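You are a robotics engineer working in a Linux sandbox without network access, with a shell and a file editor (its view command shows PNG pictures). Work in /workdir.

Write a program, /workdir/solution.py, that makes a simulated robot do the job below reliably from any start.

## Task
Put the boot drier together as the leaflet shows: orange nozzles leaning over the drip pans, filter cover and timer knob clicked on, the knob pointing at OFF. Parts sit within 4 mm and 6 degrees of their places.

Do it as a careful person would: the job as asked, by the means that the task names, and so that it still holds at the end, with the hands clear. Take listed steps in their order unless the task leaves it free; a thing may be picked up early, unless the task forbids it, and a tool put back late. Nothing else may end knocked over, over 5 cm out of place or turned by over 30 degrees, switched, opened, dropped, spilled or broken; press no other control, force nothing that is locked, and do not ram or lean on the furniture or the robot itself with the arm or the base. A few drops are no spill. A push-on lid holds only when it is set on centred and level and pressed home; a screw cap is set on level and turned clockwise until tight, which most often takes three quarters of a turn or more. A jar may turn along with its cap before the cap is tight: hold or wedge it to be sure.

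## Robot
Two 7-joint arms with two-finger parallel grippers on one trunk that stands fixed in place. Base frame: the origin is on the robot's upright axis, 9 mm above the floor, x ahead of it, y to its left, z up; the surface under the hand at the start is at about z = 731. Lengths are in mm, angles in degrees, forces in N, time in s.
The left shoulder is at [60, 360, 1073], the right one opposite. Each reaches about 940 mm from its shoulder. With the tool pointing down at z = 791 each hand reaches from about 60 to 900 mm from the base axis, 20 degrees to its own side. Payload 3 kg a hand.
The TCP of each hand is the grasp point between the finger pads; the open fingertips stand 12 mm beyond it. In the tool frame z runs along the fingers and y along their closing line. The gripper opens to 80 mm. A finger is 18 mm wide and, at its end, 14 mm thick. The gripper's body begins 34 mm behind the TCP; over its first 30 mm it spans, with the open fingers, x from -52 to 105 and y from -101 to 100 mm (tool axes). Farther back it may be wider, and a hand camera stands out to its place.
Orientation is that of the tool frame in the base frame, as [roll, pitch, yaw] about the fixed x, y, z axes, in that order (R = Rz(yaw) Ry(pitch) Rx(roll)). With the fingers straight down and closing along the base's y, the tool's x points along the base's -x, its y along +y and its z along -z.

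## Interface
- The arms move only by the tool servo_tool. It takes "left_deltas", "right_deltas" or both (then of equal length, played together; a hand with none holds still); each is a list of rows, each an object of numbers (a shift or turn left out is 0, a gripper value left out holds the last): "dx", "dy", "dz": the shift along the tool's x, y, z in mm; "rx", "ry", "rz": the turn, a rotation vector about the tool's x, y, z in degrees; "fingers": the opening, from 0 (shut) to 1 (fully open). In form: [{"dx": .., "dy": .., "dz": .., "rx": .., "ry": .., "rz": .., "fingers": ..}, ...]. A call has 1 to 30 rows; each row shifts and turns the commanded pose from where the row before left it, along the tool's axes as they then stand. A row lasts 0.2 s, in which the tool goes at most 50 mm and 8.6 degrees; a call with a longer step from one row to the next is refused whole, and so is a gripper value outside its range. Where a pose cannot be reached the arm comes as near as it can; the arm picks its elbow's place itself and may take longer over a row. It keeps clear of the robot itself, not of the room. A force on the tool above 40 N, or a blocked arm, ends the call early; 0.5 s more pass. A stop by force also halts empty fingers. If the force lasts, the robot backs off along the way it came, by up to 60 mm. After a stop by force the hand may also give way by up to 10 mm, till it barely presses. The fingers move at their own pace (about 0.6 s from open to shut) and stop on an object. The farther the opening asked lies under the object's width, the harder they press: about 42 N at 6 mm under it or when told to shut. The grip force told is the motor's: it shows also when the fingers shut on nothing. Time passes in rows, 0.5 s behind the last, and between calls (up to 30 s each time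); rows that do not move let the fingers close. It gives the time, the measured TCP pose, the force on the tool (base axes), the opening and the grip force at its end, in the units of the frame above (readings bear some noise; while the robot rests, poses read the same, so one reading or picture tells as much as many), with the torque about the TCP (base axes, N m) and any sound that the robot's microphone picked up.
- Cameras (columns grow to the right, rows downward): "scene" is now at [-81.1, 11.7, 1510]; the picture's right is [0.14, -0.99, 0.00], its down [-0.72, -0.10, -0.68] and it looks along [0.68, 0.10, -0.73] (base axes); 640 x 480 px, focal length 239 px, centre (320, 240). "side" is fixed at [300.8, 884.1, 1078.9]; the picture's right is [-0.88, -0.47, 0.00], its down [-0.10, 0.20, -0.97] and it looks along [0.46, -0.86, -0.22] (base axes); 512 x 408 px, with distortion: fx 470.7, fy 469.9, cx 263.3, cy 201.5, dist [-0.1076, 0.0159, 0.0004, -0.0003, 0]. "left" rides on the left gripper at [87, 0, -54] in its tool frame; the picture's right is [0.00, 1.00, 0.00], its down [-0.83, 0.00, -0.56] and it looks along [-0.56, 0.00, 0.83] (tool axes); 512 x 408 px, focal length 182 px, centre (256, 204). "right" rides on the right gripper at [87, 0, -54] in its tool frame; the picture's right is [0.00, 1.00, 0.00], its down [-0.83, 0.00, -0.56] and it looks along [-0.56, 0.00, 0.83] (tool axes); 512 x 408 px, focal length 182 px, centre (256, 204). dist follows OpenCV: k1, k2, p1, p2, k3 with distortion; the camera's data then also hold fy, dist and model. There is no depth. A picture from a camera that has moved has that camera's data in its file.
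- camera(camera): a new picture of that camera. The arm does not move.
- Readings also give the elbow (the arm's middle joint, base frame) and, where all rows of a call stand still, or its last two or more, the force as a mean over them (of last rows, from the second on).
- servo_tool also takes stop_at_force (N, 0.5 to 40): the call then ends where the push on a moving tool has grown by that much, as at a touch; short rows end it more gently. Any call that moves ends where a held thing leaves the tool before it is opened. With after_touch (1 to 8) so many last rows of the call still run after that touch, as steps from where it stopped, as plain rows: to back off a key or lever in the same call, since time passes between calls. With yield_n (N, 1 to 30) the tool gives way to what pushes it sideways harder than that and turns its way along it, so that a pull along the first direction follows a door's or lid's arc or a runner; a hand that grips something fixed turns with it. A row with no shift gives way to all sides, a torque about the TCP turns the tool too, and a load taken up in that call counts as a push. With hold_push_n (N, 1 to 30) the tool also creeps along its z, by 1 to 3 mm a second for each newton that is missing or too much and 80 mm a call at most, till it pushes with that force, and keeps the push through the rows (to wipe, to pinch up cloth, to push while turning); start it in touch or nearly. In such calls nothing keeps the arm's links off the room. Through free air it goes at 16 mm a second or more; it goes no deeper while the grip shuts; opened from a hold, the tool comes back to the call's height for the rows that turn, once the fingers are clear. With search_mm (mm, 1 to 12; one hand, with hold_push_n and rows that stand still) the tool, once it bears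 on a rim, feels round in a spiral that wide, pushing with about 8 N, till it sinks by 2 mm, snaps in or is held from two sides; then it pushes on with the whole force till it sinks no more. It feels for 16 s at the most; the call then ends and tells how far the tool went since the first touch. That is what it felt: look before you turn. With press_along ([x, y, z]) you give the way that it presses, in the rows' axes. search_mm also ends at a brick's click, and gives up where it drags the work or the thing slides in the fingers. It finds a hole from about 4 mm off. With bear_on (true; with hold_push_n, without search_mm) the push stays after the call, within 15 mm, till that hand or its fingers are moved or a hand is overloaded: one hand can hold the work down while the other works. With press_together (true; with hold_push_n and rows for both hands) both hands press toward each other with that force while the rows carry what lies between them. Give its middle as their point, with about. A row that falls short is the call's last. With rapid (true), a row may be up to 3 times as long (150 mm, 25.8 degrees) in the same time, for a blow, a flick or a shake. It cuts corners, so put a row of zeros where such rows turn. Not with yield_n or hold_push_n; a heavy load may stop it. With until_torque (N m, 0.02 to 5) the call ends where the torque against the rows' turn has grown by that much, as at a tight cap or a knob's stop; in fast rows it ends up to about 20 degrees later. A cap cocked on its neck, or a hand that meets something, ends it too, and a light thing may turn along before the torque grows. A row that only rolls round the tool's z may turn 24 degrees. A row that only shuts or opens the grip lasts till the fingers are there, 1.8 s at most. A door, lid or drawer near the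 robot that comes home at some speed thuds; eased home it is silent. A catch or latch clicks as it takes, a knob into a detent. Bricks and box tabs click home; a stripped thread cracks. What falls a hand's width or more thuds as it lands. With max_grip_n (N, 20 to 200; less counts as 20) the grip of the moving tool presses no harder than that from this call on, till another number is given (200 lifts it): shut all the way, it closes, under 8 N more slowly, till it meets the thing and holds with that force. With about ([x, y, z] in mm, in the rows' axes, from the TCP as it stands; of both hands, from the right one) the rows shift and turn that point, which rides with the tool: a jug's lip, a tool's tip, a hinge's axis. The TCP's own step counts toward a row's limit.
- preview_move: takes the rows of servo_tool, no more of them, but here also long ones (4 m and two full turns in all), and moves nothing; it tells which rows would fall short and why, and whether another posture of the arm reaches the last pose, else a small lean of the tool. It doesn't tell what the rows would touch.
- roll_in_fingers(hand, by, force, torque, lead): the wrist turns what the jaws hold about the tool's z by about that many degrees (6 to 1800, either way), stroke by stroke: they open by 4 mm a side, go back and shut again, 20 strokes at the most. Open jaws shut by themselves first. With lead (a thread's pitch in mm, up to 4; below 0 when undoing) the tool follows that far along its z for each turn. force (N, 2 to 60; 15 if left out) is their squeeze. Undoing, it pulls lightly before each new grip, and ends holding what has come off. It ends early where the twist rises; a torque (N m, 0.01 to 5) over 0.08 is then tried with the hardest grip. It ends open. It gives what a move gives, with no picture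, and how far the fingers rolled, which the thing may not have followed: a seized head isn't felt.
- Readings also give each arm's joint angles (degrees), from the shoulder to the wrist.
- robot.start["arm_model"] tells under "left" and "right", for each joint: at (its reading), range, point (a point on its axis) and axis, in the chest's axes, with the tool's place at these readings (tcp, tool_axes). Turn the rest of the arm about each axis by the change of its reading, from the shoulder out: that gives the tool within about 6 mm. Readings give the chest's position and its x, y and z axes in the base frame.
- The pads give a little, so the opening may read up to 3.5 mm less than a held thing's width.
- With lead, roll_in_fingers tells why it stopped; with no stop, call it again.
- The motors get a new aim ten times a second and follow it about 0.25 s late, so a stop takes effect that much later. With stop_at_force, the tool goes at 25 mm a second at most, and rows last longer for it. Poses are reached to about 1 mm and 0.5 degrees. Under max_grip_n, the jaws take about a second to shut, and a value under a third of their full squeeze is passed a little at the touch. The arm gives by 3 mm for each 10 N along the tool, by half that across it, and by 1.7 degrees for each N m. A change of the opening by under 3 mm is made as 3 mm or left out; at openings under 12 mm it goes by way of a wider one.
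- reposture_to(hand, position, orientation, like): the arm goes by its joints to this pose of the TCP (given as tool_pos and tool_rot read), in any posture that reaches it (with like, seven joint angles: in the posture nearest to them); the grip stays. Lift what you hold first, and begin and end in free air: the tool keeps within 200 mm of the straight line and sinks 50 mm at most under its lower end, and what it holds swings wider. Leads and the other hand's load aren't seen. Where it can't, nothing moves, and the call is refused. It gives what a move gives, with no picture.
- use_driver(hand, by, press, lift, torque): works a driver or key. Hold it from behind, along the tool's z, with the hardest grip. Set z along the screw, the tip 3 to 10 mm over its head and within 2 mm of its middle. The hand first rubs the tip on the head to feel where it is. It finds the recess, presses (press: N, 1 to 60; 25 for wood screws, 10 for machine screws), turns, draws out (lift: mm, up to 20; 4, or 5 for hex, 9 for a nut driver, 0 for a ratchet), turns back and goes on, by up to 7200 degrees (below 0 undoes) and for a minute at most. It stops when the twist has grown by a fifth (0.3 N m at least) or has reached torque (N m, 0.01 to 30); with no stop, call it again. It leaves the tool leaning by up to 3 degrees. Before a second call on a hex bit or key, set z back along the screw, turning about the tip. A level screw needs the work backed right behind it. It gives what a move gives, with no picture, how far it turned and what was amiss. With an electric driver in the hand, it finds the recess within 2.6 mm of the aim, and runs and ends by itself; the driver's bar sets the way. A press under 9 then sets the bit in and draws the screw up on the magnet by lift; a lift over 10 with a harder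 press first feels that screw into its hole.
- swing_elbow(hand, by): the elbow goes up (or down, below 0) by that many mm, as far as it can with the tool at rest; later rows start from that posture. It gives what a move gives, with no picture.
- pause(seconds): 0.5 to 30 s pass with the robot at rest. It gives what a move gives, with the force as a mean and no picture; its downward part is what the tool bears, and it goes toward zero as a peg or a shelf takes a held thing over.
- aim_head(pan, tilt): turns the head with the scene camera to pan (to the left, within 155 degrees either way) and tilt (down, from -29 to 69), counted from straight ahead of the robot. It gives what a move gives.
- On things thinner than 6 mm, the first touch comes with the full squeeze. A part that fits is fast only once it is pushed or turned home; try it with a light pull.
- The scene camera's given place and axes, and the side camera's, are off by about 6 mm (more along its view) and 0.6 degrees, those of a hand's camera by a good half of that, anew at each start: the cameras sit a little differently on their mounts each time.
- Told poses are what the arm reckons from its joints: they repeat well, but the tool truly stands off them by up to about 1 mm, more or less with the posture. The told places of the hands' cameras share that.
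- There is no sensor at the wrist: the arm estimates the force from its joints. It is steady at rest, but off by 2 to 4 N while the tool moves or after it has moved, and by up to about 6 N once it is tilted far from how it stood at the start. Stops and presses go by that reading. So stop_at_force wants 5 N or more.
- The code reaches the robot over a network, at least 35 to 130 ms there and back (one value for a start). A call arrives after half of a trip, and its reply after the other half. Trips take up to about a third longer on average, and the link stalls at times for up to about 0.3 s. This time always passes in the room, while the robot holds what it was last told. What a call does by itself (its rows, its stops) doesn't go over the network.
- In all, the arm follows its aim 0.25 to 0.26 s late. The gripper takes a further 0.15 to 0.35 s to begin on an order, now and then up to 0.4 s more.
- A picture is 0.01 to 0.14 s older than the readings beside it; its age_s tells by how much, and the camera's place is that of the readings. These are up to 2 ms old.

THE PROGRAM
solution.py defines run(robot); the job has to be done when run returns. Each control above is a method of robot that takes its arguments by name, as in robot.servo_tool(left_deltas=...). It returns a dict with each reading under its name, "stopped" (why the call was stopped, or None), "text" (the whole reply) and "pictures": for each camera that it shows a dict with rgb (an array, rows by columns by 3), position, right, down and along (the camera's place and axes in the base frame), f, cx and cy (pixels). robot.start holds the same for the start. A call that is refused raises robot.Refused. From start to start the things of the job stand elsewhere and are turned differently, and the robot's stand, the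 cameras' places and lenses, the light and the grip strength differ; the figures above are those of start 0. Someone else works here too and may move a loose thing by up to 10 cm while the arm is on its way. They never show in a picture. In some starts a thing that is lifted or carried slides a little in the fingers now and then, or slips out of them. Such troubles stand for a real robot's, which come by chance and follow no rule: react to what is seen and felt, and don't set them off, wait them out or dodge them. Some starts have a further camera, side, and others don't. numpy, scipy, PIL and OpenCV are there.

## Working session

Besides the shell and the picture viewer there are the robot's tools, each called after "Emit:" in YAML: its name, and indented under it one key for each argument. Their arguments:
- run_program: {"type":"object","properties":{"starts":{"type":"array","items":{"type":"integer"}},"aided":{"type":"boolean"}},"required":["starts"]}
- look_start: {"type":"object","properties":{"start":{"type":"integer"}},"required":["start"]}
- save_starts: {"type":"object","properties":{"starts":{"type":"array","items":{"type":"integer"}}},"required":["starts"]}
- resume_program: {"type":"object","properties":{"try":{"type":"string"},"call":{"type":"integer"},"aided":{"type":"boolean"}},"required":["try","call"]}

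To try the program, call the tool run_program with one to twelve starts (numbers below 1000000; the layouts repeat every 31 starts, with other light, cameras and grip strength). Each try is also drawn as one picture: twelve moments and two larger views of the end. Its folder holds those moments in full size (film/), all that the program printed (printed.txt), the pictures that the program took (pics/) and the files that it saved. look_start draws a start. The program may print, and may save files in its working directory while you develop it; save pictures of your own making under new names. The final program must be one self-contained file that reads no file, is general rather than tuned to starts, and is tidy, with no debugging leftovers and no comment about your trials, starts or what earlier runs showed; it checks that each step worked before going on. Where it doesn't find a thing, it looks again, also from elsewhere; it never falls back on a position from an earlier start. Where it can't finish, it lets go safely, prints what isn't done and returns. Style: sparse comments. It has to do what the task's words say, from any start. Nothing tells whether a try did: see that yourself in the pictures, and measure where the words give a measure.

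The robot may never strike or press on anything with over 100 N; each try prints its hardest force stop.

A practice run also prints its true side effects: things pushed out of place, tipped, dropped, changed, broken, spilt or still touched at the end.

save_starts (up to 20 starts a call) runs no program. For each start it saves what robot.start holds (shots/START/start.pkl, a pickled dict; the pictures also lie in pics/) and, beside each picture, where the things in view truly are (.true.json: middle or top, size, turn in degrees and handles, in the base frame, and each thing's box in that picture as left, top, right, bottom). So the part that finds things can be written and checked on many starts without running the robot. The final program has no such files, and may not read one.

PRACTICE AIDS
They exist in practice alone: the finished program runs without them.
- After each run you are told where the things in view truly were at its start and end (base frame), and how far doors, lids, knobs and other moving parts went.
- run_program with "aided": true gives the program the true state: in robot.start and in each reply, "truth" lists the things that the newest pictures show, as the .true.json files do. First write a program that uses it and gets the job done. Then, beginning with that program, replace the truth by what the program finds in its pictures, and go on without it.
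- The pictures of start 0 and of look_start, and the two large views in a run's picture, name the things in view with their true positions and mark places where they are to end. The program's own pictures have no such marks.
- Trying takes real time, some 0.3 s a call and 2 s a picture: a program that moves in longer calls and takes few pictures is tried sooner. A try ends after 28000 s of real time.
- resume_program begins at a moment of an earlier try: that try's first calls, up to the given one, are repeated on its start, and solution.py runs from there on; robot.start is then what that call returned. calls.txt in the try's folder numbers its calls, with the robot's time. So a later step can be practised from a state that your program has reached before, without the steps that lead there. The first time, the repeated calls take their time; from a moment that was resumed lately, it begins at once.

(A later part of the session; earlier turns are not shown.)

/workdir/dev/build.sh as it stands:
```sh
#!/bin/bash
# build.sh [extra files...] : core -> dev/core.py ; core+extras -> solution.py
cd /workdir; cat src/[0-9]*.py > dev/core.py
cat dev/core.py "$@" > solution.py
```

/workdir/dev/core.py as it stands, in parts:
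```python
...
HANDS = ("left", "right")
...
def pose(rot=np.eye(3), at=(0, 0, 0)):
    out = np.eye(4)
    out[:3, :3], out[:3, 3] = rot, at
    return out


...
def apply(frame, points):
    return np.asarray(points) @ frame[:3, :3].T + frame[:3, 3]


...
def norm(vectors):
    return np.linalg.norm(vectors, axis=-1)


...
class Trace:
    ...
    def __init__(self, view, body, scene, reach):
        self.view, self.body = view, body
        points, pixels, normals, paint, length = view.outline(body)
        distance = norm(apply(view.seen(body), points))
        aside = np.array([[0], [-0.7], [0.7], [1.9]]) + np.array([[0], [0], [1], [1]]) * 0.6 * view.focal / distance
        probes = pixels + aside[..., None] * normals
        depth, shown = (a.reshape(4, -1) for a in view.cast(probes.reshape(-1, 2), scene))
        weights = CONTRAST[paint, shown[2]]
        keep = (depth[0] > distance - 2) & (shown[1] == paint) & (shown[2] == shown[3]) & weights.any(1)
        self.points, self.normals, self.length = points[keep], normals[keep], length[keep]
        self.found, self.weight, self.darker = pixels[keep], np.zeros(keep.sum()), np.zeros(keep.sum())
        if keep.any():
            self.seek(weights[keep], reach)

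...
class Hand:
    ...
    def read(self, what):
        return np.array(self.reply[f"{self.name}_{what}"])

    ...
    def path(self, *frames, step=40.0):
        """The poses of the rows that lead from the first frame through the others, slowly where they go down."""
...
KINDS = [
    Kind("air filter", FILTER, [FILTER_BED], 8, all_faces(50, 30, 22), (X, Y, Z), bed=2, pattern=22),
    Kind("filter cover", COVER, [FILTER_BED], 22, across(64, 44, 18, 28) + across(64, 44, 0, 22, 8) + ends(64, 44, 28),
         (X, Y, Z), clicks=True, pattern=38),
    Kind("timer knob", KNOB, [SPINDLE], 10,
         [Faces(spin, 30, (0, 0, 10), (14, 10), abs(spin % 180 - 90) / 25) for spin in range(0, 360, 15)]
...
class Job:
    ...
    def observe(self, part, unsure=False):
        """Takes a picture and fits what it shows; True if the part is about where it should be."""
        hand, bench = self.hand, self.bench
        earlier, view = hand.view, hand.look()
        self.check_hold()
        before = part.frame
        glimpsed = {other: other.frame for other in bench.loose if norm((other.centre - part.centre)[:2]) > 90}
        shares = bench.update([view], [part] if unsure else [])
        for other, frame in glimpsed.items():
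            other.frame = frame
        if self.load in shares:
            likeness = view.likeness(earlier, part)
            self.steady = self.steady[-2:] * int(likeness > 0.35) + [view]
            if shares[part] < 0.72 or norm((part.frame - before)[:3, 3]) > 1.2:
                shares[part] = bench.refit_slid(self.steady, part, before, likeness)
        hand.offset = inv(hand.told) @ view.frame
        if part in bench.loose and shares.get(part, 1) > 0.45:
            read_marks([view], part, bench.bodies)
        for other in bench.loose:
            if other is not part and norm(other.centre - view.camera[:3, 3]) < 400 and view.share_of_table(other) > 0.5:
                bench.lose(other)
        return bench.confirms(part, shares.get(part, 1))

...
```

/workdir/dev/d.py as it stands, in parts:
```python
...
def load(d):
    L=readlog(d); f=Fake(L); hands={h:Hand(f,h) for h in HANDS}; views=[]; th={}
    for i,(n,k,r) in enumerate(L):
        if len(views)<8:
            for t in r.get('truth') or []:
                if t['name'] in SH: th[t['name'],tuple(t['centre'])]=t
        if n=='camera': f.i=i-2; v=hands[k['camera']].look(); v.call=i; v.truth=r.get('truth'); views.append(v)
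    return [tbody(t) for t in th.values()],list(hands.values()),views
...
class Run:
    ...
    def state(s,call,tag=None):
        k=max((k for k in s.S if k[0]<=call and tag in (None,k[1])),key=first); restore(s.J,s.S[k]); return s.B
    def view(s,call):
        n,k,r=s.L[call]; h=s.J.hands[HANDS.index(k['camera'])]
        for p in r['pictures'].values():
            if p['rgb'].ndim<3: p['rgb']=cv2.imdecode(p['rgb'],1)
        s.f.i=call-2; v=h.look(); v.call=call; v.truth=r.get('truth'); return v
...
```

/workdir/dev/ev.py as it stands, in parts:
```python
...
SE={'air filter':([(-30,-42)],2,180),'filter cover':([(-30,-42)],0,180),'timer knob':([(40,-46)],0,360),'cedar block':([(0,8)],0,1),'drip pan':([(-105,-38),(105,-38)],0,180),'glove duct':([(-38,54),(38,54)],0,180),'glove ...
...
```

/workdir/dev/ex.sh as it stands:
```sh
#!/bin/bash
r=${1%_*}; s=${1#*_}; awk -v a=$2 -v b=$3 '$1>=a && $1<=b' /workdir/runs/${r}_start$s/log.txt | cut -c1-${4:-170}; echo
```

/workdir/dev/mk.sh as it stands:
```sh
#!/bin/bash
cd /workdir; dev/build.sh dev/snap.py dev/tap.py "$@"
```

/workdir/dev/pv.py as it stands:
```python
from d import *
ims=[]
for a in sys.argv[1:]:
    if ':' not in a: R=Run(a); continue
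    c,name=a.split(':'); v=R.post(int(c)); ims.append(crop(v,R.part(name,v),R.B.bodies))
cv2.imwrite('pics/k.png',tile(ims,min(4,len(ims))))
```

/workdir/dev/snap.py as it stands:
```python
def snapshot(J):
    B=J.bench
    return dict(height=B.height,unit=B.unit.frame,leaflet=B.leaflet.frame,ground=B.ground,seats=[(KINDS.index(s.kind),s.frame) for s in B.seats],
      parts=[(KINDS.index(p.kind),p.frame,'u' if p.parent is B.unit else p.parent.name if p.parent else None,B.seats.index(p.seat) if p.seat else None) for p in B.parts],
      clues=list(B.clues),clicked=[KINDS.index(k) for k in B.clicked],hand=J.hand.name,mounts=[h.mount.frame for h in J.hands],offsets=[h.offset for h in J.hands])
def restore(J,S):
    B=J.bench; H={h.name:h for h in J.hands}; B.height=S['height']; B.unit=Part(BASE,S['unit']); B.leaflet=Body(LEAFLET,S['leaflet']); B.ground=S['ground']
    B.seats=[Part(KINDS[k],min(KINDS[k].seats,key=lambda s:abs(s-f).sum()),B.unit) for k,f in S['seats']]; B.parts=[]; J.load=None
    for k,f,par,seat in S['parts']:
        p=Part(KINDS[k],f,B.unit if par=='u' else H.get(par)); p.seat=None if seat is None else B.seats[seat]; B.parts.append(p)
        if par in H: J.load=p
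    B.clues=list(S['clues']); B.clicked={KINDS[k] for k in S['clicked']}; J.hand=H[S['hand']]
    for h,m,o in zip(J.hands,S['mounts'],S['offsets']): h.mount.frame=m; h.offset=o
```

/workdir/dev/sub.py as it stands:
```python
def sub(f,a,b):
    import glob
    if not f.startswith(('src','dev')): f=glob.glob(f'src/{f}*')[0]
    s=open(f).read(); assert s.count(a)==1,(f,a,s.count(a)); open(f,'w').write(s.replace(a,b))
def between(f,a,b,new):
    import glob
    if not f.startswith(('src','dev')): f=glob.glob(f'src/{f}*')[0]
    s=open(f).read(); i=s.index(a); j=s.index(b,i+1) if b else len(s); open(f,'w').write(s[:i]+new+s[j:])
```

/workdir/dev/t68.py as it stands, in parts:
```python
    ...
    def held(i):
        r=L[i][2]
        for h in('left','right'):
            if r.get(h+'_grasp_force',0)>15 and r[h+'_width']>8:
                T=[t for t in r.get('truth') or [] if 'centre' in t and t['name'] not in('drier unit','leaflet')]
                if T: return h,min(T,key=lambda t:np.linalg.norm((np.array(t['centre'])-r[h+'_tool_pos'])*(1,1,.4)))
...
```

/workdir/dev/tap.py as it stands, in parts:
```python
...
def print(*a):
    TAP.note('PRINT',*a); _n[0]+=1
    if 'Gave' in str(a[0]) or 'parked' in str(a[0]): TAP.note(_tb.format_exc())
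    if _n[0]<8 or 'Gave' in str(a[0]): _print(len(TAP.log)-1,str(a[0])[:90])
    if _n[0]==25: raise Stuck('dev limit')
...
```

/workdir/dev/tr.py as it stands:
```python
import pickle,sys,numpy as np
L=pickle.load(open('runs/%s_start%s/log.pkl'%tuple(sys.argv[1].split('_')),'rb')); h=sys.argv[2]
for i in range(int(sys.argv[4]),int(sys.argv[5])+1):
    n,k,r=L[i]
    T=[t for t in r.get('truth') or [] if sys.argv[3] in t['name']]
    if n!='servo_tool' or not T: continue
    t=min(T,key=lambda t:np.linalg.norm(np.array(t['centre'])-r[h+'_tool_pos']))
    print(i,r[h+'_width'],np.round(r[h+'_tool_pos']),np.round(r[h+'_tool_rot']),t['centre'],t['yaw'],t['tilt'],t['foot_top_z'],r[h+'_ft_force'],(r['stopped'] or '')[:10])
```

```bash
cd /workdir && export OMP_NUM_THREADS=1; dev/ex.sh 037_389 372 384 170; python dev/tr.py 037_389 left 'boot duct' 383 399 | cut -c1-150; python dev/pv.py 037_389 383:"boot duct" 388:"boot duct" 392:"boot duct" 395:"boot duct"
```

```text
374    see [-0.4  0.7 -1.1] pa98 gp84 gp86 co78 ce91 bd95 gd87 kn79 ('held', [-0.0, 0.0, -0.0], [-0.0, -0.0, -0.0])
375    push 0.6 -> 0.6 True [0.8 2.3 1.3]
376    settle bd 0.0 0.0 True
379    see [-0.4  0.7 -1.4] pa98 gp91 gp82 co79 ce88 bd91 gd92 kn79 no75
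379    settle bd 1.0 0.5 True
379 CARRY boot duct left cost 23 w 44 56.0 at [871. 592. 794.] lean 15 15 seat [-1.7  0.  86.3]
383    see [ 0.1 -0.1 -1.7] bd88

384 55.9 [869. 592. 834.] [180.  15. 176.] [870.0, 591.0, 795.0] 176.0 0 [747.0, 842.0] [0.1, 1.6, 0.5] 
385 44.0 [869. 592. 834.] [180.  15. 176.] [870.0, 592.0, 795.0] 176.0 0 [747.0, 842.0] [0.0, 1.5, 0.6] 
386 43.3 [869. 592. 858.] [180.  15. 176.] [870.0, 592.0, 809.0] 176.0 0 [762.0, 857.0] [-0.1, 2.7, -2.7] 
389 43.3 [869. 592. 944.] [180.  15. 176.] [871.0, 592.0, 895.0] 176.0 0 [847.0, 942.0] [0.0, 2.3, -0.7] 
390 43.3 [715. 540. 944.] [-180.   15.  101.] [715.0, 538.0, 895.0] 101.0 0 [848.0, 943.0] [0.6, 2.0, 0.3] 
393 43.3 [716. 542. 912.] [-180.   15.  100.] [715.0, 539.0, 864.0] 100.0 0 [816.0, 911.0] [0.3, 0.9, -1.6] 
396 43.3 [716. 542. 896.] [180.  15. 100.] [716.0, 540.0, 848.0] 100.0 0 [800.0, 895.0] [-0.7, -0.3, 0.0] stopped in
397 43.3 [716. 541. 896.] [179.  14. 100.] [715.0, 539.0, 848.0] 101.0 0 [800.0, 895.0] [0.6, 3.3, 6.7] 
398 43.3 [716. 541. 896.] [179.  14. 101.] [715.0, 539.0, 848.0] 101.0 0 [800.0, 895.0] [-0.6, 3.1, 15.9] 
399 43.3 [716. 541. 896.] [180.  14. 101.] [716.0, 539.0, 848.0] 101.0 0 [800.0, 895.0] [-5.4, 0.8, 28.1] 
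```

View /workdir/pics/k.png

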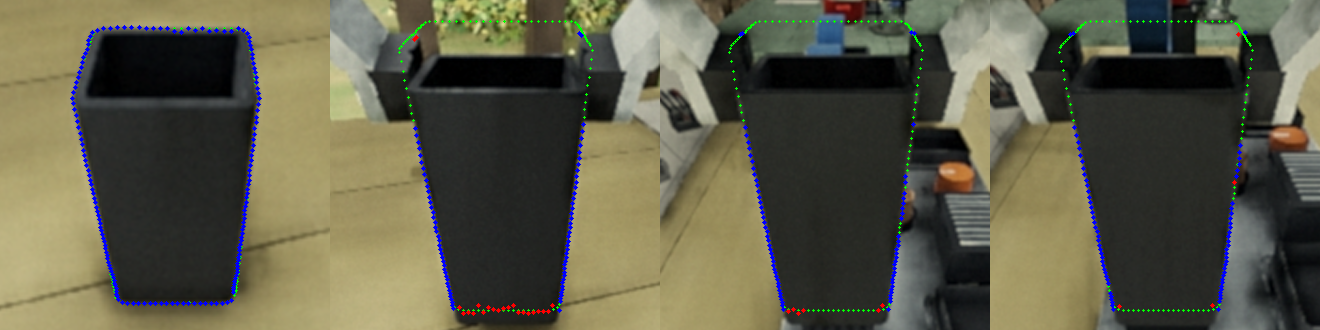

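```bash
cd /workdir && export OMP_NUM_THREADS=1; cat > dev/t72.py <<'E'
from d import *
import re
n=0
for d in sorted(sum((glob.glob('runs/'+a+'*') for a in sys.argv[1:]),[])):
    R=Run(d); last=None
    for (c,tag) in sorted(R.S):
        if tag!='post': continue
        S=R.S[c,tag]; held=[p for p in S['parts'] if p[2] in HANDS]
        if not held: continue
        k,f,h,_=held[0]; r=R.L[c-1][2]
        told=pose(Rotation.from_euler('xyz',r[h+'_tool_rot'],degrees=True).as_matrix(),r[h+'_tool_pos'])
        cen=apply(told@f,KINDS[k].shape.centre)
        T=[t for t in R.L[c][2].get('truth') or [] if t['name']==KINDS[k].name]
        if not T: continue
        e=min((t['centre']-cen for t in T),key=norm); n+=1
        if norm(e)>4.5: print(d[5:],c,KINDS[k].name,e.round(1))
print(n)
E
python dev/t72.py 033 034 035 036 037
```

```text
033_start348 246 boot duct [ 5.4 -0.5 -2.8]
033_start348 251 boot duct [-5.4 -0.1 -1.9]
034_start360 65 air filter [-3.7 -1.   3.3]
036_start379 203 boot duct [ 3.4 -0.4 -3.6]
036_start379 208 boot duct [ 0.2 -0.4 -4.9]
037_start387 180 drip pan [-2.7  1.6  3.6]
037_start388 337 glove paddle [-0.5 -0.5 -6.2]
037_start388 340 glove paddle [-0.4 -0.1 -6.5]
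037_start389 388 boot duct [ -0.9  -0.2 -10.4]
037_start389 392 boot duct [ -0.9  -0.  -10.2]
037_start389 395 boot duct [-1.  -0.6 -9.7]
037_start389 404 boot duct [-0.7 -0.6 -9.6]
037_start389 413 boot duct [-0.5 -0.2 -6.8]
2735
```

```bash
cd /workdir && export OMP_NUM_THREADS=1; sed -i 's/depth\[0\] > distance - 2)/depth[0] > distance - TOL)/' dev/core.py; sed -i 's/shares\[part\] < 0.72 or/shares[part] < (0.72 if likeness > 0.35 else THR) or/' dev/core.py; cat > dev/t73.py <<'E'
from d import *
out=[]
for d in sorted(sum((glob.glob('runs/'+a+'*') for a in sys.argv[1:]),[])):
    R=Run(d); prev=None; was=False
    for (c,tag) in sorted(R.S):
        if tag!='post': continue
        S=R.S[c,tag]; held=[p for p in S['parts'] if p[2] in HANDS]; pc,prev=prev,c; w,was=was,bool(held)
        if not held or w or (c-2,'pre') not in R.S: continue
        k,f,h,_=held[0]
        T=[t for t in R.L[c][2].get('truth') or [] if t['name']==KINDS[k].name]
        if not T: continue
        row=[]
        for core.TOL,core.THR in ((2,.72),(3.5,.72),(2,.85),(3.5,.85)):
            R.state(c-2,'pre'); R.view(pc); early=R.J.hand.view; R.view(c); R.J.hand.view=early; R.f.i=c-2; J=R.J; J.steady=[]; p=J.load; t0=time.time()
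            J.observe(p); cen=apply(J.hand.told@p.frame,p.shape.centre)
            row.append((min(norm(t['centre']-cen) for t in T),time.time()-t0))
        out.append(row); e=np.array(row)[:,0]
        if np.ptp(e)>1.2: print(d[5:],c,KINDS[k].name,e.round(1))
print(len(out),np.mean(out,0).T)
E
(python dev/t73.py 037 > /tmp/a.txt 2>&1 & python dev/t73.py 036 033_start348; wait; cat /tmp/a.txt)
```

```text
033_start348 222 drip pan [1.9 1.9 0.6 0.6]
036_start377 122 timer knob [0.2 0.1 1.5 1.5]
036_start378 163 cedar block [2.6 2.7 1.3 1.3]
036_start378 232 glove duct [3.6 3.6 1.4 1.4]
036_start379 178 drip pan [3.1 3.1 1.1 1.1]
186 [[1.17 1.16 1.09 1.08]
 [0.17 0.17 0.21 0.21]]
037_start386 332 glove paddle [2.3 2.3 0.8 0.8]
037_start388 129 cedar block [2.2 2.2 0.9 1.1]
037_start388 262 glove paddle [2.7 1.3 1.7 1.3]
037_start389 388 boot duct [10.4  1.3  1.3  1.3]
037_start390 494 boot nozzle [2.5 0.9 2.5 0.9]
037_start391 37 air filter [0.3 0.3 1.8 1.8]
037_start391 311 glove duct [2.3 2.3 1.  1. ]
037_start392 39 air filter [2.2 2.2 0.6 0.6]
037_start394 128 cedar block [2.6 2.6 0.7 0.7]
037_start394 216 glove duct [0.6 0.6 2.2 2.1]
207 [[1.31 1.24 1.19 1.17]
 [0.15 0.16 0.19 0.2 ]]
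```

```bash
cd /workdir && export OMP_NUM_THREADS=1; cat > /tmp/e.py <<'E'
import sys; sys.path.insert(0,'dev')
from sub import *
sub('30','depth[0] > distance - 2)','depth[0] > distance - 3.5)')
sub('70','''            self.steady = self.steady[-2:] * int(likeness > 0.35) + [view]
            if shares[part] < 0.72 or norm''','''            self.steady = self.steady[-2:] + [view] if likeness > 0.35 else [view]
            if shares[part] < (0.72 if likeness > 0.35 else 0.85) or norm''')
E
python /tmp/e.py; dev/mk.sh; dev/ex.sh 037_390 24 110 150 | grep -v "FOUND \[\]\|WAYUP"; dev/ex.sh 037_390 575 615 150| grep -v "FOUND \[\]\|WAYUP"; dev/ex.sh 037_387 272 306 150| grep -v "FOUND \[\]\|WAYUP"
```

```text
28    mark 0.34 -119.0 yaw -96.4 [-91.0]
28 CARRY filter cover right cost 16 w 44 56.0 at [ 576. -116.  757.] lean 0 0 [360.   0. 757.] [-0.  0. 22.]
32    see [-0.2 -0.1  0.2] pa91 pa96 co84 gd75 bd99 fi73 bd99
34    grip 43.8 41.6 [-0.3  0.6 -0.5]
37    see [-0.1 -0.2  0.4] pa94 pa91 co74 gd99 bd99 bd99 ('held', [-0.5, 0.0, -0.1], [0.0, 0.0, -0.0])
38    !  1 (right hand): the held thing left the tool; the commanded pose is now the
39 PRINT the filter cover left the fingers
52    see [ 0.6  0.3 -0.8] U75 pa86 pa92 ce83 gp91 gd91 bd90 fi86 bd89 no86 no85
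52    FOUND [('co', [575.0, -113.0, 757.0], [-0.0, 0.0, 1.0], (2, 0))] missing [] 2.6s
52    see [ 0.1 -0.  -0.1] U74 pa85 pa91 ce83 gp91 gd92 bd91 fi86 bd89 no86 no85 co94
52    see [-0.  0. -0.] U74 pa85 pa91 ce84 gp91 gd92 bd91 fi86 bd89 no86 no85 co94
52 CARRY filter cover right cost 16 w 44 56.0 at [ 575. -113.  757.] lean 0 0 [360.   0. 757.] [-0.  0. 22.]
55    see [ 0.3  0.8 -0.7] pa88 ce82 gd57 bd98 fi96 no90 no97 co84
57    grip 43.8 42.4 [-0.5  2.7  1.2]
60    see [ 0.8  1.  -0.5] pa93 gd68 fi95 no96 co79 ('held', [-0.7, 0.1, -0.3], [-0.1, -0.0, 0.0])
64    see [-0.   0.7 -1.2] pa81 co77 ('held', [0.2, -0.0, -0.1], [-0.0, -0.0, 0.1])
67    see [0. 0. 0.] co80 ('held', [-0.0, -0.0, -0.0], [0.0, -0.0, 0.0])
72    see [ 0.3 -0.6  0.2] pa79 fi89 co85
72 CARRY drier unit right cost 42 w 23.7 35.7 at [817. -42. 778.] lean 0 0 [710. -32. 778.] [38.  54.  67.3]
76    see [-0.9 -0.2 -0.2] U64 ce67 bd98 fi89 no96
78    grip 23.0 42.2 [0.2 0.5 0.2]
83    see [-1.2  0.2 -0.4] U71 pa93 ce77 gd98 bd98 fi80 no93
83 CARRY drier unit right cost 42 w 23.7 35.7 at [771. -43. 778.] lean 0 0 [717. -37. 778.] [38.  54.  67.3]
87    see [-0.3 -0.4 -0.9] U5 pa91 ce69 bd62 fi46 no78
87 PRINT the drier unit isn't where it was
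100    see [-1.2 -0.7 -0.7] U11 pa85 ce84 gd92 bd74 fi53 no87
100    see [ 0.5 -0.3  1. ] U79 pa83 ce83 gd92 bd95 no86
100 CARRY air filter right cost 32 w 30 42.0 at [487. -91. 754.] lean 0 0 seat [-0.  0. 25.]
103    see [ 0.3  0.3 -0.6] pa80 pa96 gd87 fi84 co90
105    grip 29.0 41.5 [-0.5  2.   0.8]
108    see [ 0.1  0.6 -1. ] pa91 pa96 gd92 fi79 co89 ('held', [-0.3, 0.1, 0.0], [-0.0, -0.0, 0.0])

579    see [ 0.9 -0.5 -1.4] U72 pa91 gp57 gd84 bd79 kn81
579    FOUND [('no', [382.0, 49.0, 765.0], [0.0, -0.72, -0.69], (3, 133))] missing [] 1.9s
579    see [0.5 0.3 0.7] U72 pa91 gp56 gd84 bd79 kn81 no76
579    see [ 0.3 -0.1  0.2] U72 pa91 gp67 gd84 bd80 kn81 no77
579 CARRY boot nozzle left cost 38 w 31 43.0 at [381.  49. 765.] lean 44 60 [440. 160. 806.] [ -0. -32.  67.]
583    see [ 0.6 -0.2 -1.2] pa93 bd99 no78
585    grip 30.6 42.4 [ 3.  -0.8 -1.5]
588    see [0. 0. 0.] no84 ('held', [0.1, -0.3, 0.1], [0.1, -0.0, -0.2])
592    see [0. 0. 0.] no83 ('held', [0.4, -0.0, -0.0], [0.0, -0.0, -0.1])
595    see [0. 0. 0.] no82 ('held', [-0.0, 0.0, 0.0], [0.0, -0.0, 0.0])
600    see [-0.7  0.5 -0.5] no3
600 PRINT the boot nozzle doesn't sit as it should
613    see [ 1.3 -0.9 -1.2] U74 pa94 gd79 bd84 kn87
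613    FOUND [('no', [486.0, 189.0, 762.0], [0.07, 0.93, 0.35], (2, 70))] missing [] 2.0s
613    see [0.4 0.1 0.6] U74 pa94 gd80 bd84 kn88 no76
613    see [ 0.3 -0.1  0.3] U75 pa94 gd81 bd83 kn89 no76
613 CARRY boot nozzle left cost 32 w 31 43.0 at [486. 189. 762.] lean 25 45 seat [  0.  -17.5  71.5]

273    see [ 0.8  0.4 -0.5] gp97 no95
275    grip 16.0 32.6 [-0.6  0.1 -0.1]
278    see [ 0.5  0.2 -0.3] gp91 no95 ('held', [-0.3, 0.1, -0.0], [-0.1, 0.0, -0.2])
283    see [ 0.3 -0.4 -1. ] U90 gp78 pa96 pa85 co89 gd92 no58 kn85 bd98 ('held', [-0.8, 0.2, -0.1], [-0.0, 0.0, -0.4])
286    see [ 0.4 -0.5 -0.5] U91 gp94 gp80 pa97 pa96 ce82 co91 gd93 no80 kn82 bd97 ('held', [-0.0, 0.2, -0.0], [-0.0, 0.0, -0.2])
288    !  3 (left hand): it sank and bears again, or is held from two sides; the comm [0.5, 4.8, -16.2]
288    push 16.5 -> 0.2 True [1.7 0.3 0.4]
289    settle gp 3.4 2.3 True
292    see [ 0.1 -0.8 -1.1] U90 gp95 pa96 co83 gd89 no74 kn73 bd98
292    settle gp 0.1 0.6 False
292 PRINT the glove paddle doesn't sit as it should
305    see [-0.3 -1.4 -1.3] U85 gp92 pa82 gd68 pa88 ce86 co82 no86 gd89 no78 kn81 bd95
305    settle gp 1.3 1.4 True
305    FOUND [('gp', [784.0, 80.0, 866.0], [-0.0, 0.0, 1.0], (2, 0))] missing [] 1.3s
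305    see [-0.1 -0.  -0. ] U87 gp92 pa82 gd91 pa88 ce93 co85 no87 gd92 no77 kn81 bd96 gp91
305    see [-0. -0. -0.] U87 gp92 pa82 gd92 pa89 ce93 co85 no87 gd93 no77 kn82 bd96 gp91
305 CARRY glove paddle right cost 18 w 16.6 28.6 at [ 597. -193.  774.] lean 15 15 seat [ 2.  -0.  77.3]
```

```bash
cd /workdir && ls runs/037_start390 runs/037_start390/film | head -40; cat runs/037_start390/printed.txt | cut -c1-200; du -sh runs; df -h . | tail -1
```

```text
runs/037_start390:
calls.txt
film
film.png
log.pkl
log.txt
pics
printed.txt
solution.py
states.pkl

runs/037_start390/film:
00_0s.png
01_40s.png
02_95s.png
03_138s.png
04_193s.png
05_285s.png
06_403s.png
07_564s.png
08_789s.png
09_928s.png
10_1089s.png
11_1264s.png
39 the filter cover left the fingers
87 the drier unit isn't where it was
270 the glove duct left the fingers
298 the glove duct left the fingers
520 the boot nozzle left the fingers
564 the boot nozzle left the fingers
600 the boot nozzle doesn't sit as it should
10G	runs
/dev/vda        252G   12G   70G  15% /
```

```bash
cd /workdir && cat src/60_plan.py src/65_planner.py; sed -n 1,94p src/10_geometry.py
```

```text
# ---------------------------------------------------------------- choosing grasps and ways

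ROOMY = 14.0
CARRY_COST, AWKWARD = 15.0, 28.0
MIDDLE = np.array([550, 0, 750])


def shell(xs, ys, zs, spacing):
    """Points on the faces of a box."""
    points = block(*[np.linspace(a, b, int(np.ceil((b - a) / spacing)) + 1) for a, b in (xs, ys, zs)])
    return points[((points == points.min(0)) | (points == points.max(0))).any(1)]


def finger_points():
    points = shell((-9, 9), (0, 14), (-34, 12), 5)
    up = np.clip((-5 - points[:, 2]) / 15, 0, 1)
    return points * np.c_[1 + 0.17 * up, 1 + 0.86 * up, np.ones(len(up))]


def gripper_points():
    palm = shell((-20, 20), (-102, 102), (-104, -34), 10)
    palm[:, 0] *= 1 + (-34 - palm[:, 2]) / 110
    return np.vstack([palm[palm[:, 2] > -100], shell((-53, -20), (-16, 16), (-80, -42), 9),
                      shell((76, 112), (-14, 14), (-84, -46), 9), np.linspace((30, 0, -85), (80, 0, -66), 7)])


FINGER_POINTS, GRIPPER_POINTS = finger_points(), gripper_points()
GRIPPER_CORNERS = np.array([(-9, 0, 12), (9, 0, 12), (-55, 0, -40), (114, 0, -44)])
WRIST_BALLS = np.array([(0, 0, -z) for z in range(125, 250, 25)] + [(0, y, -130) for y in (-55, 55)])


def clearances(hand, tools, openings, bodies, floor, enough=ROOMY):
    """For each tool pose, the least gap between arm and things. Gaps at the fingers, well known, count double."""
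    wrist, forearm, _, _ = hand.posture(tools)
    aside = unit(np.cross(forearm, tools[:, :3, 2]))
    arm = np.stack([wrist - back * forearm + by * aside for back in range(0, 300, 60) for by in (-70, 0, 70)], 1)
    finger = FINGER_POINTS + (np.zeros(len(tools)) + openings)[:, None, None] / 2 * Y
    gaps = np.full(len(tools), enough)
    for points, radius, scale in [(spread(tools, np.hstack([finger, finger * (1, -1, 1)])), 0, 2),
                                  (spread(tools, GRIPPER_POINTS), 2, 1), (spread(tools, WRIST_BALLS), 50, 1),
                                  (arm, 62, 1)]:
        away = distances(points.reshape(-1, 3), bodies, radius + enough).reshape(points.shape[:2])
        gaps = np.minimum(gaps, scale * (np.minimum(away, points[..., 2] - floor).min(1) - radius))
    return gaps


def ramp(value, bad, good):
    return np.where(value < bad, np.inf, 10 * np.clip((good - value) / (good - bad), 0, 1) ** 2)


def reach_costs(hand, tools):
    """How awkward each tool pose is for the arm; infinite where it can't be had."""
    lean = np.degrees(np.arccos(np.clip(-tools[:, 2, 2], -1, 1)))
    costs, able = np.full(len(tools), np.inf), lean < 66
    tools = tools[able]
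    wrist, forearm, span, roll = hand.posture(tools)
    spare = LONGEST - np.maximum(span, hand.posture(shift(60 * Z) @ tools)[2] - 3)
    wrist_bend = np.minimum(dot(tools[:, :3, 2], np.cross(unit(np.cross(Z, forearm)), forearm)),
                            dot(unit((tools @ shift(-FLANGE * Z))[:, :3, 3] - wrist), forearm) + 0.05)
    costs[able] = (1.3 * ramp(spare, -1, 35) + 3 * ramp(spare, -1, 5) + ramp(span, 270, 380)
                   + ramp(wrist_bend, 0.25, 0.55) + ramp(ROLL_HALF - abs(roll - ROLL_MIDDLE), 10, 30)
                   + (lean[able] / 20) ** 2 + ramp(hand.side * tools[:, 1, 3], -300, 50) / 2)
    for failed in hand.failures:
        apart = abs(tools - failed)
        costs[able] += 8 * ((norm(apart[:, :2, 3]) < 30) & (apart[:, :3, :3].max((1, 2)) < 0.35))
    return costs


def loose_opening(width, twist=0):
    return np.minimum(width + 12 + abs(twist) / 2, OPEN)


@functools.cache
def fitting_grasps(kind):
    """Which of a kind's grasps keep the gripper, but for its pads, off the part itself."""
    palm = GRIPPER_POINTS[norm(GRIPPER_POINTS) < 80] + 3 * Z

    def gap(grasp, opening):
        finger = FINGER_POINTS + opening / 2 * Y
        points = apply(grasp, np.vstack([finger, finger * (1, -1, 1), palm]))
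        return min(solid.outer.distance(points).min() for solid in kind.shape.solids[:3])

    return np.array([gap(grasp, loose_opening(width)) > 1 and gap(grasp, width) > -1.2
                     for grasp, width in zip(kind.grasps, kind.widths)])


@functools.cache
def straightening_grasps(kind, twist):
    """Which grasps, come down askew by the twist, still get both pads on their faces and so turn the part straight."""
    pad = block(range(-9, 10, 2), [0], np.linspace(-5, 12, 10))

    def bears(grasp, aside):
        points = apply(grasp, pad) + aside * np.cross(grasp[:3, 1], Z)
        return min(solid.outer.distance(points).min() for solid in kind.shape.solids) < -1

    asides = kind.widths / 2 * np.tan(np.radians(abs(twist))) + 6
    return np.array([not twist or (bears(grasp, aside) and bears(grasp, -aside)) for grasp, aside in zip(kind.grasps, asides)])


class Stop:
    """A pose at which a part may be taken up or set down, with the cost of each hand's each grasp there.
    The gaps to other things are worked out only for the grasps that are asked about."""

    def __init__(self, hands, place, bodies, floor, twists=(0,)):
        self.hands, self.place, self.bodies, self.floor, kind = hands, place, bodies, floor, place.kind
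        self.twists, self.twins = (np.array(a) for a in zip(*itertools.product(twists, kind.twins)))
        ways, grasps = np.indices((len(self.twins), len(kind.grasps))).reshape(2, -1)
        tools = self.tools(ways, grasps)
        sight = unit((tools @ CAMERA)[:, :3, 3] - place.centre)
        lowest = spread(tools, GRIPPER_CORNERS)[..., 2].min(1) - floor
        costs = kind.dislikes[grasps] + ramp(norm(sight[:, :2]), -0.5, 0.6) + abs(self.twists[ways]) * 0.8
        holding = np.concatenate([fitting_grasps(kind) & straightening_grasps(kind, twist) for twist in self.twists])
        costs[(lowest < 1) | ~holding] = np.inf
        able = np.isfinite(costs)
        self.costs = np.tile(costs, (len(hands), 1))
        self.costs[:, able] += [reach_costs(hand, tools[able]) for hand in hands]
        self.costs = self.costs.reshape(len(hands), len(self.twins), -1)
        self.best = self.costs.min(1).ravel()
        self.checked = ~np.isfinite(self.best)

    def tools(self, ways, grasps):
        tools = self.place.world @ self.twins[ways] @ self.place.kind.grasps[grasps]
        if self.twists.any():
            tips = tools @ shift(12 * Z)
            tips[:, :3, :3] = Rotation.from_rotvec(np.outer(self.twists[ways], Z), degrees=True).as_matrix() @ tips[:, :3, :3]
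            return tips @ shift(-12 * Z)
        return tools

    def check(self, holds):
        kind, holds = self.place.kind, holds[~self.checked[holds]]
        asked = np.isin(np.arange(len(self.best)), holds).reshape(len(self.hands), 1, -1) & np.isfinite(self.costs)
        for hand, costs, which in zip(self.hands, self.costs, asked):
            ways, grasps = np.nonzero(which)
            if len(ways):
                tools, openings = self.tools(ways, grasps), loose_opening(kind.widths[grasps], self.twists[ways])
                entries = tools.copy()
                entries[:, :3, 3] -= tools[:, :3, 2] * kind.slides[grasps, None]
                gaps = clearances(hand, entries, openings, self.bodies + [self.place], self.floor)
                if kind.slides[grasps].any():
                    gaps = np.minimum(gaps, clearances(hand, tools, openings, self.bodies, self.floor))
                if self.place.parent:
                    gaps = np.minimum(gaps, 2 * clearances(hand, tools, kind.widths[grasps], self.bodies, self.floor))
                costs[which] += ramp(gaps, 2, ROOMY)
        self.best, self.checked[holds] = self.costs.min(1).ravel(), True

    def least(self):
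        while not self.checked[self.best.argmin()]:
            self.check(np.argsort(np.where(self.checked, np.inf, self.best))[:30])
        return self.best.min()


class Carry:
    """One hand takes a part up by one grasp and sets it down at a target."""

    def __init__(self, source, hold, target, cost):
        self.part, self.target, self.cost, kind = source.place, target.place, cost, source.place.kind
        index, grasp = divmod(hold, len(kind.grasps))
        way = source.costs[index, :, grasp].argmin()
        self.hand, self.width, self.slide = source.hands[index], kind.widths[grasp], kind.slides[grasp]
        self.twist = source.twists[way]
        self.opening = loose_opening(self.width, self.twist)
        self.grasp = inv(self.part.world) @ source.tools([way], [grasp])[0]
        self.held = inv(target.twins[target.costs[index, :, grasp].argmin()] @ kind.grasps[grasp])


Drag = collections.namedtuple("Drag", "part hand tool by")


def first_carry(start, between, goals):
    """The first carry of the cheapest chain of carries from the start to a goal, or None."""
    stops = [start] + between + goals
    while True:
        costs = np.array([stop.best for stop in stops])
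        togo = np.r_[np.full(1 + len(between), np.inf), np.zeros(len(goals))]
        for _ in range(4 if between else 1):
            onward = costs + togo[:, None]
            total = costs + onward.min(0) + CARRY_COST
            togo = np.minimum(togo, total.min(1))
        if togo[0] == np.inf:
            return None
        at, chain = 0, []
        while togo[at] > 0:
            hold = total[at].argmin()
            source, at = stops[at], onward[:, hold].argmin()
            chain.append((source, hold, stops[at]))
        unsure = [(one, other) for one, hold, other in chain if not (one.checked[hold] and other.checked[hold])]
        if not unsure:
            return Carry(*chain[0], togo[0])
        for one, other in unsure:
            holds = np.argsort(np.where(one.checked & other.checked, np.inf, one.best + other.best))[:30]
            one.check(holds)
            other.check(holds)


class Planner:
    """Chooses the next move: a part to its seat, or whatever has to be shifted or turned over before that."""

    def __init__(self, bench, hands):
        self.bench, self.hands = bench, hands
        self.weighed_at, self.track, self.buried = None, [], None

    def stop(self, place, without=(), more=()):
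        bodies = [body for body in (*self.bench.bodies, *more) if body is not place and body not in without]
        twisting = place in self.bench.loose and place.upright and not place.kind.flat
        return Stop(self.hands, place, bodies, self.bench.height, (0, -15, 15, -30, 30, -45, 45) if twisting else (0,))

    def spots(self, part, taken):
        """A few free places on the table, handy and near the part."""
        bench = self.bench
        places, inset = bench.ground
        places = np.c_[places, np.full(len(places), bench.height)]
        room = distances(places, [body for body in (*bench.bodies, *taken) if body is not part], 130)
        far = np.array([norm(places[:, :2] - hand.shoulder[:2]) for hand in self.hands])
        merit = (room - norm(places - part.centre) / 15 - np.maximum(far.min(0) - 620, 0) / 3
                 - np.maximum(far.max(0) - 720, 0) / 10 - np.maximum(180 - inset, 0) / 2)
        spots = []
        for i in np.argsort(-merit):
            if room[i] > part.shape.radius + 10 and len(spots) < 3 and all(norm(places[i] - s) > 100 for s in spots):
                spots.append(places[i])
        return spots

    def unloading(self, hand, part):
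        """The best pose of the hand over a free place for what it holds, if there is one."""
        bench, options = self.bench, []
        others = [body for body in bench.bodies if body is not part]
        for spot in self.spots(part, ()):
            tools = np.array([shift(spot + 20 * Z) @ turn(spin * Z) @ pose(hand.frame[:3, :3]) for spin in range(0, 360, 30)])
            costs = reach_costs(hand, tools) - clearances(hand, tools, OPEN, others, -np.inf, 30.0)
            options.append((costs.min(), shift((20 + 2 * part.shape.radius) * Z) @ tools[costs.argmin()]))
        return [tool for cost, tool in sorted(options, key=first)[:1] if cost < np.inf]

    def carry(self, part, seat, without=(), taken=()):
        """The first carry on a part's way to a seat, or, with no seat, to standing in a free place.
        A part that can't be stood up is turned as far as it can be, and left to tip over by itself."""
        kind, without = part.kind, [part, *without]
        start = self.stop(part, without)
        goals = [self.stop(seat, without)] if seat and (part.upright or part.shape is not KNOB) else []
        least = sum(stop.least() for stop in [start] + goals)
        if least == np.inf:
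            return None
        carry = first_carry(start, [], goals)
        if carry and carry.cost < least + 2.5 * CARRY_COST:
            return carry
        places = [shift(spot) @ turn(spin * Z) for spot in self.spots(part, taken) for spin in range(0, 360, 30)]

        def table(*stances):
            return [self.stop(Part(kind, place @ stance), without) for place in places for stance in stances]

        standing, lying = table(kind.stances[0]), [] if part.upright else table(*kind.stances[1:])
        carry = first_carry(start, lying + standing * bool(goals), goals or standing)
        down = -part.world[2, :3]
        axis = unit(np.cross(-Z, down) + 0.1 * X * (down[2] > 0.99))
        for tilt, up in [(10, 0), (10, 4), (10, 8)] + [(tilt, 8) for tilt in range(15, 130, 15)]:
            if not carry and tilt < angle(down, -Z) - 50:
                carry = first_carry(start, lying, table(shift(up * Z) @ kind.resting_on(apply(turn(tilt * axis), -Z))))
        return carry

    def ways_out(self, part, others):
        """How far it is from each place on the table, round the things, to a free and handy one."""
        places = self.bench.ground[0]
        room = distances(np.c_[places, np.full(len(places), self.bench.height)], others, 70)
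        tree = cKDTree(places)
        links = tree.sparse_distance_matrix(tree, 45).multiply(1 + 30 * (1 - room / 70) ** 4)
        goals = [tree.query(spot[:2])[1] for spot in self.spots(part, ()) or [MIDDLE]]
        return dijkstra(links.tocsr(), indices=goals, min_only=True)

    def drag(self, part, without=()):
        """A way to draw a hemmed-in part into the open, with the fingertips on its top."""
        bench, centre = self.bench, part.centre
        others = [body for body in bench.bodies if body is not part and body not in without]
        points = apply(part.world, part.shape.edges[::3, 0])
        ways, togo = [], self.ways_out(part, others)
        for by in np.vstack([prism(disc(length * part.shape.radius), 0) for length in (1.3, 2.6)]):
            gaps = [distances(points + share * by, others, 40).min() for share in np.linspace(0, 1, 7)]
            if min(gaps) > min(gaps[0], 3) - 1:
                visits = sum(norm(lost.centre - centre - by) < 25 for lost in bench.losses[part.kind])
                away = norm(bench.ground[0] - (centre + by)[:2])
                ways.append((gaps[-1] - 40 * visits - (togo + 2 * away)[away < away.min() + 20].min() / 2, by))
        ways = sorted(ways, key=first, reverse=True)[:16:3]
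        spots = centre + np.outer((0, 10, 20, 30), unit((MIDDLE - centre) * (1, 1, 0))) + 100 * Z
        depths = [part.shape.cast(apply(inv(part.world), spot), -part.world[2:3, :3])[0][0] for spot in spots]
        tips = [spot - (min(depth, 100) - 1) * Z for spot, depth in zip(spots, depths) if depth <= depths[0] + 6]
        leans = np.vstack([(0, 0, 0)] + [prism(disc(2 * lean), 0) for lean in (16, 32, 48)])
        tools = np.array([shift(norm(lean) / 6 * Z) @ turn(lean) @ pointing(12 * Z, spin)
                          for lean in leans for spin in range(0, 360, 15)])
        tools, off_centre = np.vstack([shift(tip) @ tools for tip in tips]), norm(tips - tips[0]).repeat(len(tools))
        options = []
        for (merit, by), hand in itertools.product(ways, self.hands):
            costs = reach_costs(hand, tools) + reach_costs(hand, shift(by) @ tools) + off_centre - merit
            for share in (0, 1, 0.5):
                able = costs < np.inf
                if able.any():
                    costs[able] += ramp(clearances(hand, shift(share * by) @ tools[able], 0, others, bench.height), 2, ROOMY)
            if costs.min() < np.inf:
                options.append((costs.min(), Drag(part, hand, tools[costs.argmin()], by)))
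        return min(options, key=first, default=(0, None))[1]

    def make_room(self, part, seat, taken, movable, plan):
        """The first carry of a neighbour without which the plan finds a move for a part."""
        away = {other: min(norm(other.centre - end.centre) for end in (part, seat or part))
                for other in movable if other is not part and other not in taken}
        others = sorted((other for other in away if away[other] < 250), key=lambda other: (bool(other.seat), away[other]))
        if not plan(others):
            return None
        count = next(count for count in range(len(others) + 1) if plan(others[:count + 1]))
        return any_of(self.advance(self.bench.topmost(other), None, (*taken, part)) for other in others[count::-1])

    def advance(self, part, seat=None, taken=()):
        """The part's own first carry, or else that of a loose part that is in its way."""
        carry = self.carry(part, seat, (), taken)
        if carry or sum(body in self.bench.parts for body in taken) > 1:
            return carry
        return self.make_room(part, seat, taken, self.bench.loose, lambda gone: self.carry(part, seat, gone, taken))

    def dig_out(self, part, seat=None):
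        """For a part that can't be got at: draws it out, or takes seated parts off again."""
        def plan(gone=()):
            return self.carry(part, seat, gone) or (fallen and self.drag(part, gone))

        self.buried = part
        fallen = (part.kind.flat or not part.upright) and not self.carry(part, None)
        movable = [other for other in self.bench.parts if not (other.seat and other.kind.flat)]
        return plan() or self.make_room(part, seat, (), movable, plan)

    def shut_in(self, coming):
        """The loose parts that the coming things would touch or make hard to get at."""
        loose, found = self.bench.loose, []
        for part in loose:
            gap = distances(apply(part.world, part.shape.edges[::3, 0]), coming, 200).min()
            later = self.stop(part, loose, coming[-1:]).least() if gap < 200 else 0
            if gap < 15 or (later > AWKWARD and later > self.stop(part, loose).least() + 10):
                found.append(part)
        return found

    def choose_track(self):
        """The poses through which to slide the unit so that its seats and the parts behind it can be reached."""
        bench, options = self.bench, []
        step = 18 * unit(((350, 0, 0) - bench.unit.centre) * (1, 1, 0))
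        track = [Part(BASE, shift(count * step) @ bench.unit.frame) for count in range(10)]
        for count, end in enumerate(track[:-1]):
            seats = [Part(seat.kind, seat.frame, end) for seat in bench.seats]
            gone = bench.parts + [bench.unit]
            stops = [self.stop(seat, gone, [end] + seats[:i]) for i, seat in enumerate(seats) if bench.seats[i] in bench.empty]
            stops += [self.stop(part, gone, [end] + seats[:3]) for part in bench.loose if (part.centre - bench.unit.centre) @ step < 0]
            trouble = sum(np.clip(stop.least() - AWKWARD, 0, 100) for stop in stops)
            options.append((trouble + 2 * count + 10 * (count > 0), count))
            if trouble < 2:
                break
        count = min(options)[1]
        return track[:count + 2] if count else []

    def shift_unit(self):
        """If the unit has to come nearer: a carry that clears its way, or at last its own."""
        bench = self.bench
        if self.weighed_at is None or norm(bench.unit.centre - self.weighed_at) > 10:
            self.weighed_at, self.track = bench.unit.centre, self.choose_track()
        if not self.track:
            return None
        blockers = self.shut_in(self.track)
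        if blockers:
            return any_of(self.advance(part, None, self.track) for part in blockers)
        riders = [part for part in bench.parts if part.seat]
        return first_carry(self.stop(bench.unit), [], [self.stop(self.track[-1], [bench.unit] + riders)])

    def pairings(self):
        """The next step's parts and seats, the most promising pair first."""
        seats = [seat for seat in self.bench.empty if seat.kind is self.bench.empty[0].kind]
        parts = [part for part in self.bench.loose if part.kind is seats[0].kind]
        if len(parts) == len(seats) == 2:
            stops = {place: self.stop(place, parts) for place in parts + seats}
            costs = [sum(getattr(first_carry(stops[part], [], [stops[seat]]), "cost", 70) for part, seat in zip(order, seats))
                     for order in (parts, parts[::-1])]
            parts = parts[::-1] if costs[1] < costs[0] else parts
        return [(part, seat) for seat in seats for part in parts]

    def next_move(self):
        bench = self.bench
        buried = self.buried and any_of(part for part in bench.loose if part.kind is self.buried.kind
                                        and norm(part.centre - self.buried.centre) < 110)
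        if buried and buried.kind is not bench.empty[0].kind:
            move = self.advance(buried) or self.dig_out(buried)
        else:
            move = self.shift_unit()
        if not move:
            pairs = self.pairings()
            move = any_of(plan(*pair) for plan in (self.carry, self.advance, self.dig_out) for pair in pairs)
        if isinstance(move, Carry) and move.target in bench.seats:
            move = any_of(self.advance(part) for part in self.shut_in([move.target]) if part is not move.part) or move
        if isinstance(move, Carry) and move.part is buried:
            self.buried = None
        return move


"""Assembles the boot drier: finds the parts by fitting their shapes to the hand cameras'
pictures, then picks, places and checks them in the leaflet's order."""
import collections
import functools
import itertools

import cv2
import numpy as np
from scipy import ndimage
from scipy.sparse.csgraph import dijkstra
from scipy.spatial import ConvexHull, cKDTree
from scipy.spatial.transform import Rotation

X, Y, Z = np.eye(3)
HANDS = ("left", "right")


# ---------------------------------------------------------------- geometry

def pose(rot=np.eye(3), at=(0, 0, 0)):
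    out = np.eye(4)
    out[:3, :3], out[:3, 3] = rot, at
    return out


def shift(by):
    return pose(at=by)


def turn(vector, about=(0, 0, 0)):
    """A turn by a rotation vector in degrees about a point."""
    rot = cv2.Rodrigues(np.radians(np.asarray(vector, float)))[0]
    return pose(rot, about - rot @ about)


def turn_of(frame):
    return Rotation.from_matrix(frame[:3, :3]).as_rotvec(degrees=True)


def inv(frame):
    return pose(frame[:3, :3].T, -frame[:3, :3].T @ frame[:3, 3])


def apply(frame, points):
    return np.asarray(points) @ frame[:3, :3].T + frame[:3, 3]


def spread(frames, points):
    return points @ frames[:, :3, :3].transpose(0, 2, 1) + frames[:, None, :3, 3]


def norm(vectors):
    return np.linalg.norm(vectors, axis=-1)


def dot(a, b):
    return (a * b).sum(-1)


def unit(vectors):
    return vectors / np.maximum(norm(vectors)[..., None], 1e-9)


def angle(a, b):
    return np.degrees(np.arccos(np.clip(unit(a) @ unit(b), -1, 1)))


def heading(vector):
    return np.degrees(np.arctan2(vector[1], vector[0]))


def wrap(degrees):
    return (degrees + 180) % 360 - 180


def first(pair):
    return pair[0]


def any_of(options):
    return next(filter(None, options), None)


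def oblong(width, depth, radius=0.0, at=(0, 0)):
    """Outline of a rectangle with rounded corners."""
    arc = np.radians([0, 30, 60, 90] if radius else [45])
    corner = np.c_[width / 2 - radius * (1 - np.cos(arc)), depth / 2 - radius * (1 - np.sin(arc))]
    return np.vstack([corner * sign for sign in itertools.product((1, -1), repeat=2)]) + at


def disc(diameter, at=(0, 0)):
    arc = np.radians(np.arange(0, 360, 12))
    return np.c_[np.cos(arc), np.sin(arc)] * diameter / 2 + at
```

```bash
cd /workdir && export OMP_NUM_THREADS=1; cat > dev/t74.py <<'E'
import pickle,sys,glob,numpy as np,collections
exec(open('dev/ev.py').read().split('\n')[1])
A=collections.defaultdict(list)
for d in sorted(sum((glob.glob(f'runs/{a}*') for a in sys.argv[1:]),[])):
    if 'Gave up' in open(d+'/log.txt').read(): continue
    L=pickle.load(open(d+'/log.pkl','rb'))
    T=max([r.get('truth') or [] for n,k,r in L if n=='camera'][-4:][::-1],key=len)
    u=[t for t in T if t['name']=='drier unit'][0]
    for t in T:
        if t['name'] in SE:
            a=np.radians(u['yaw']); R=np.array([[np.cos(a),np.sin(a)],[-np.sin(a),np.cos(a)]]); p=R@(np.array(t['centre'][:2])-u['centre'][:2]); S,z,m=SE[t['name']]
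            A[t['name']].append((min(np.linalg.norm(p-s) for s in S),t['foot_top_z'][0]-u['foot_top_z'][0]-52.3-z,abs((t['yaw']-u['yaw']+m/2)%m-m/2),t['tilt']))
for k,v in A.items(): v=np.array(v); print(k,len(v),'max',v.max(0).round(1),'minz',v[:,1].min().round(1),'tilts',np.bincount(v[:,3].astype(int))[:9],'yaws',np.bincount(v[:,2].astype(int)))
E
python dev/t74.py 03
```

```text
boot duct 142 max [2.  0.7 2.  0. ] minz 0.7 tilts [142] yaws [102  39   1]
boot nozzle 142 max [2.6 0.7 2.  0. ] minz 0.7 tilts [142] yaws [86 54  2]
glove duct 142 max [1.4 0.7 1.  0. ] minz 0.7 tilts [142] yaws [114  28]
glove paddle 142 max [2.  0.7 1.  0. ] minz 0.7 tilts [142] yaws [97 45]
drip pan 142 max [2.5 0.7 1.  0. ] minz 0.7 tilts [142] yaws [124  18]
air filter 71 max [1.6 1.7 1.  4. ] minz -1.3 tilts [42 21  5  1  2] yaws [62  9]
cedar block 71 max [1.2 0.7 0.  0. ] minz 0.7 tilts [71] yaws [71]
filter cover 71 max [1.3 1.7 1.  0. ] minz 0.7 tilts [71] yaws [67  4]
timer knob 71 max [1.3 1.7 5.  0. ] minz 0.7 tilts [71] yaws [30 31  8  0  1  1]
```

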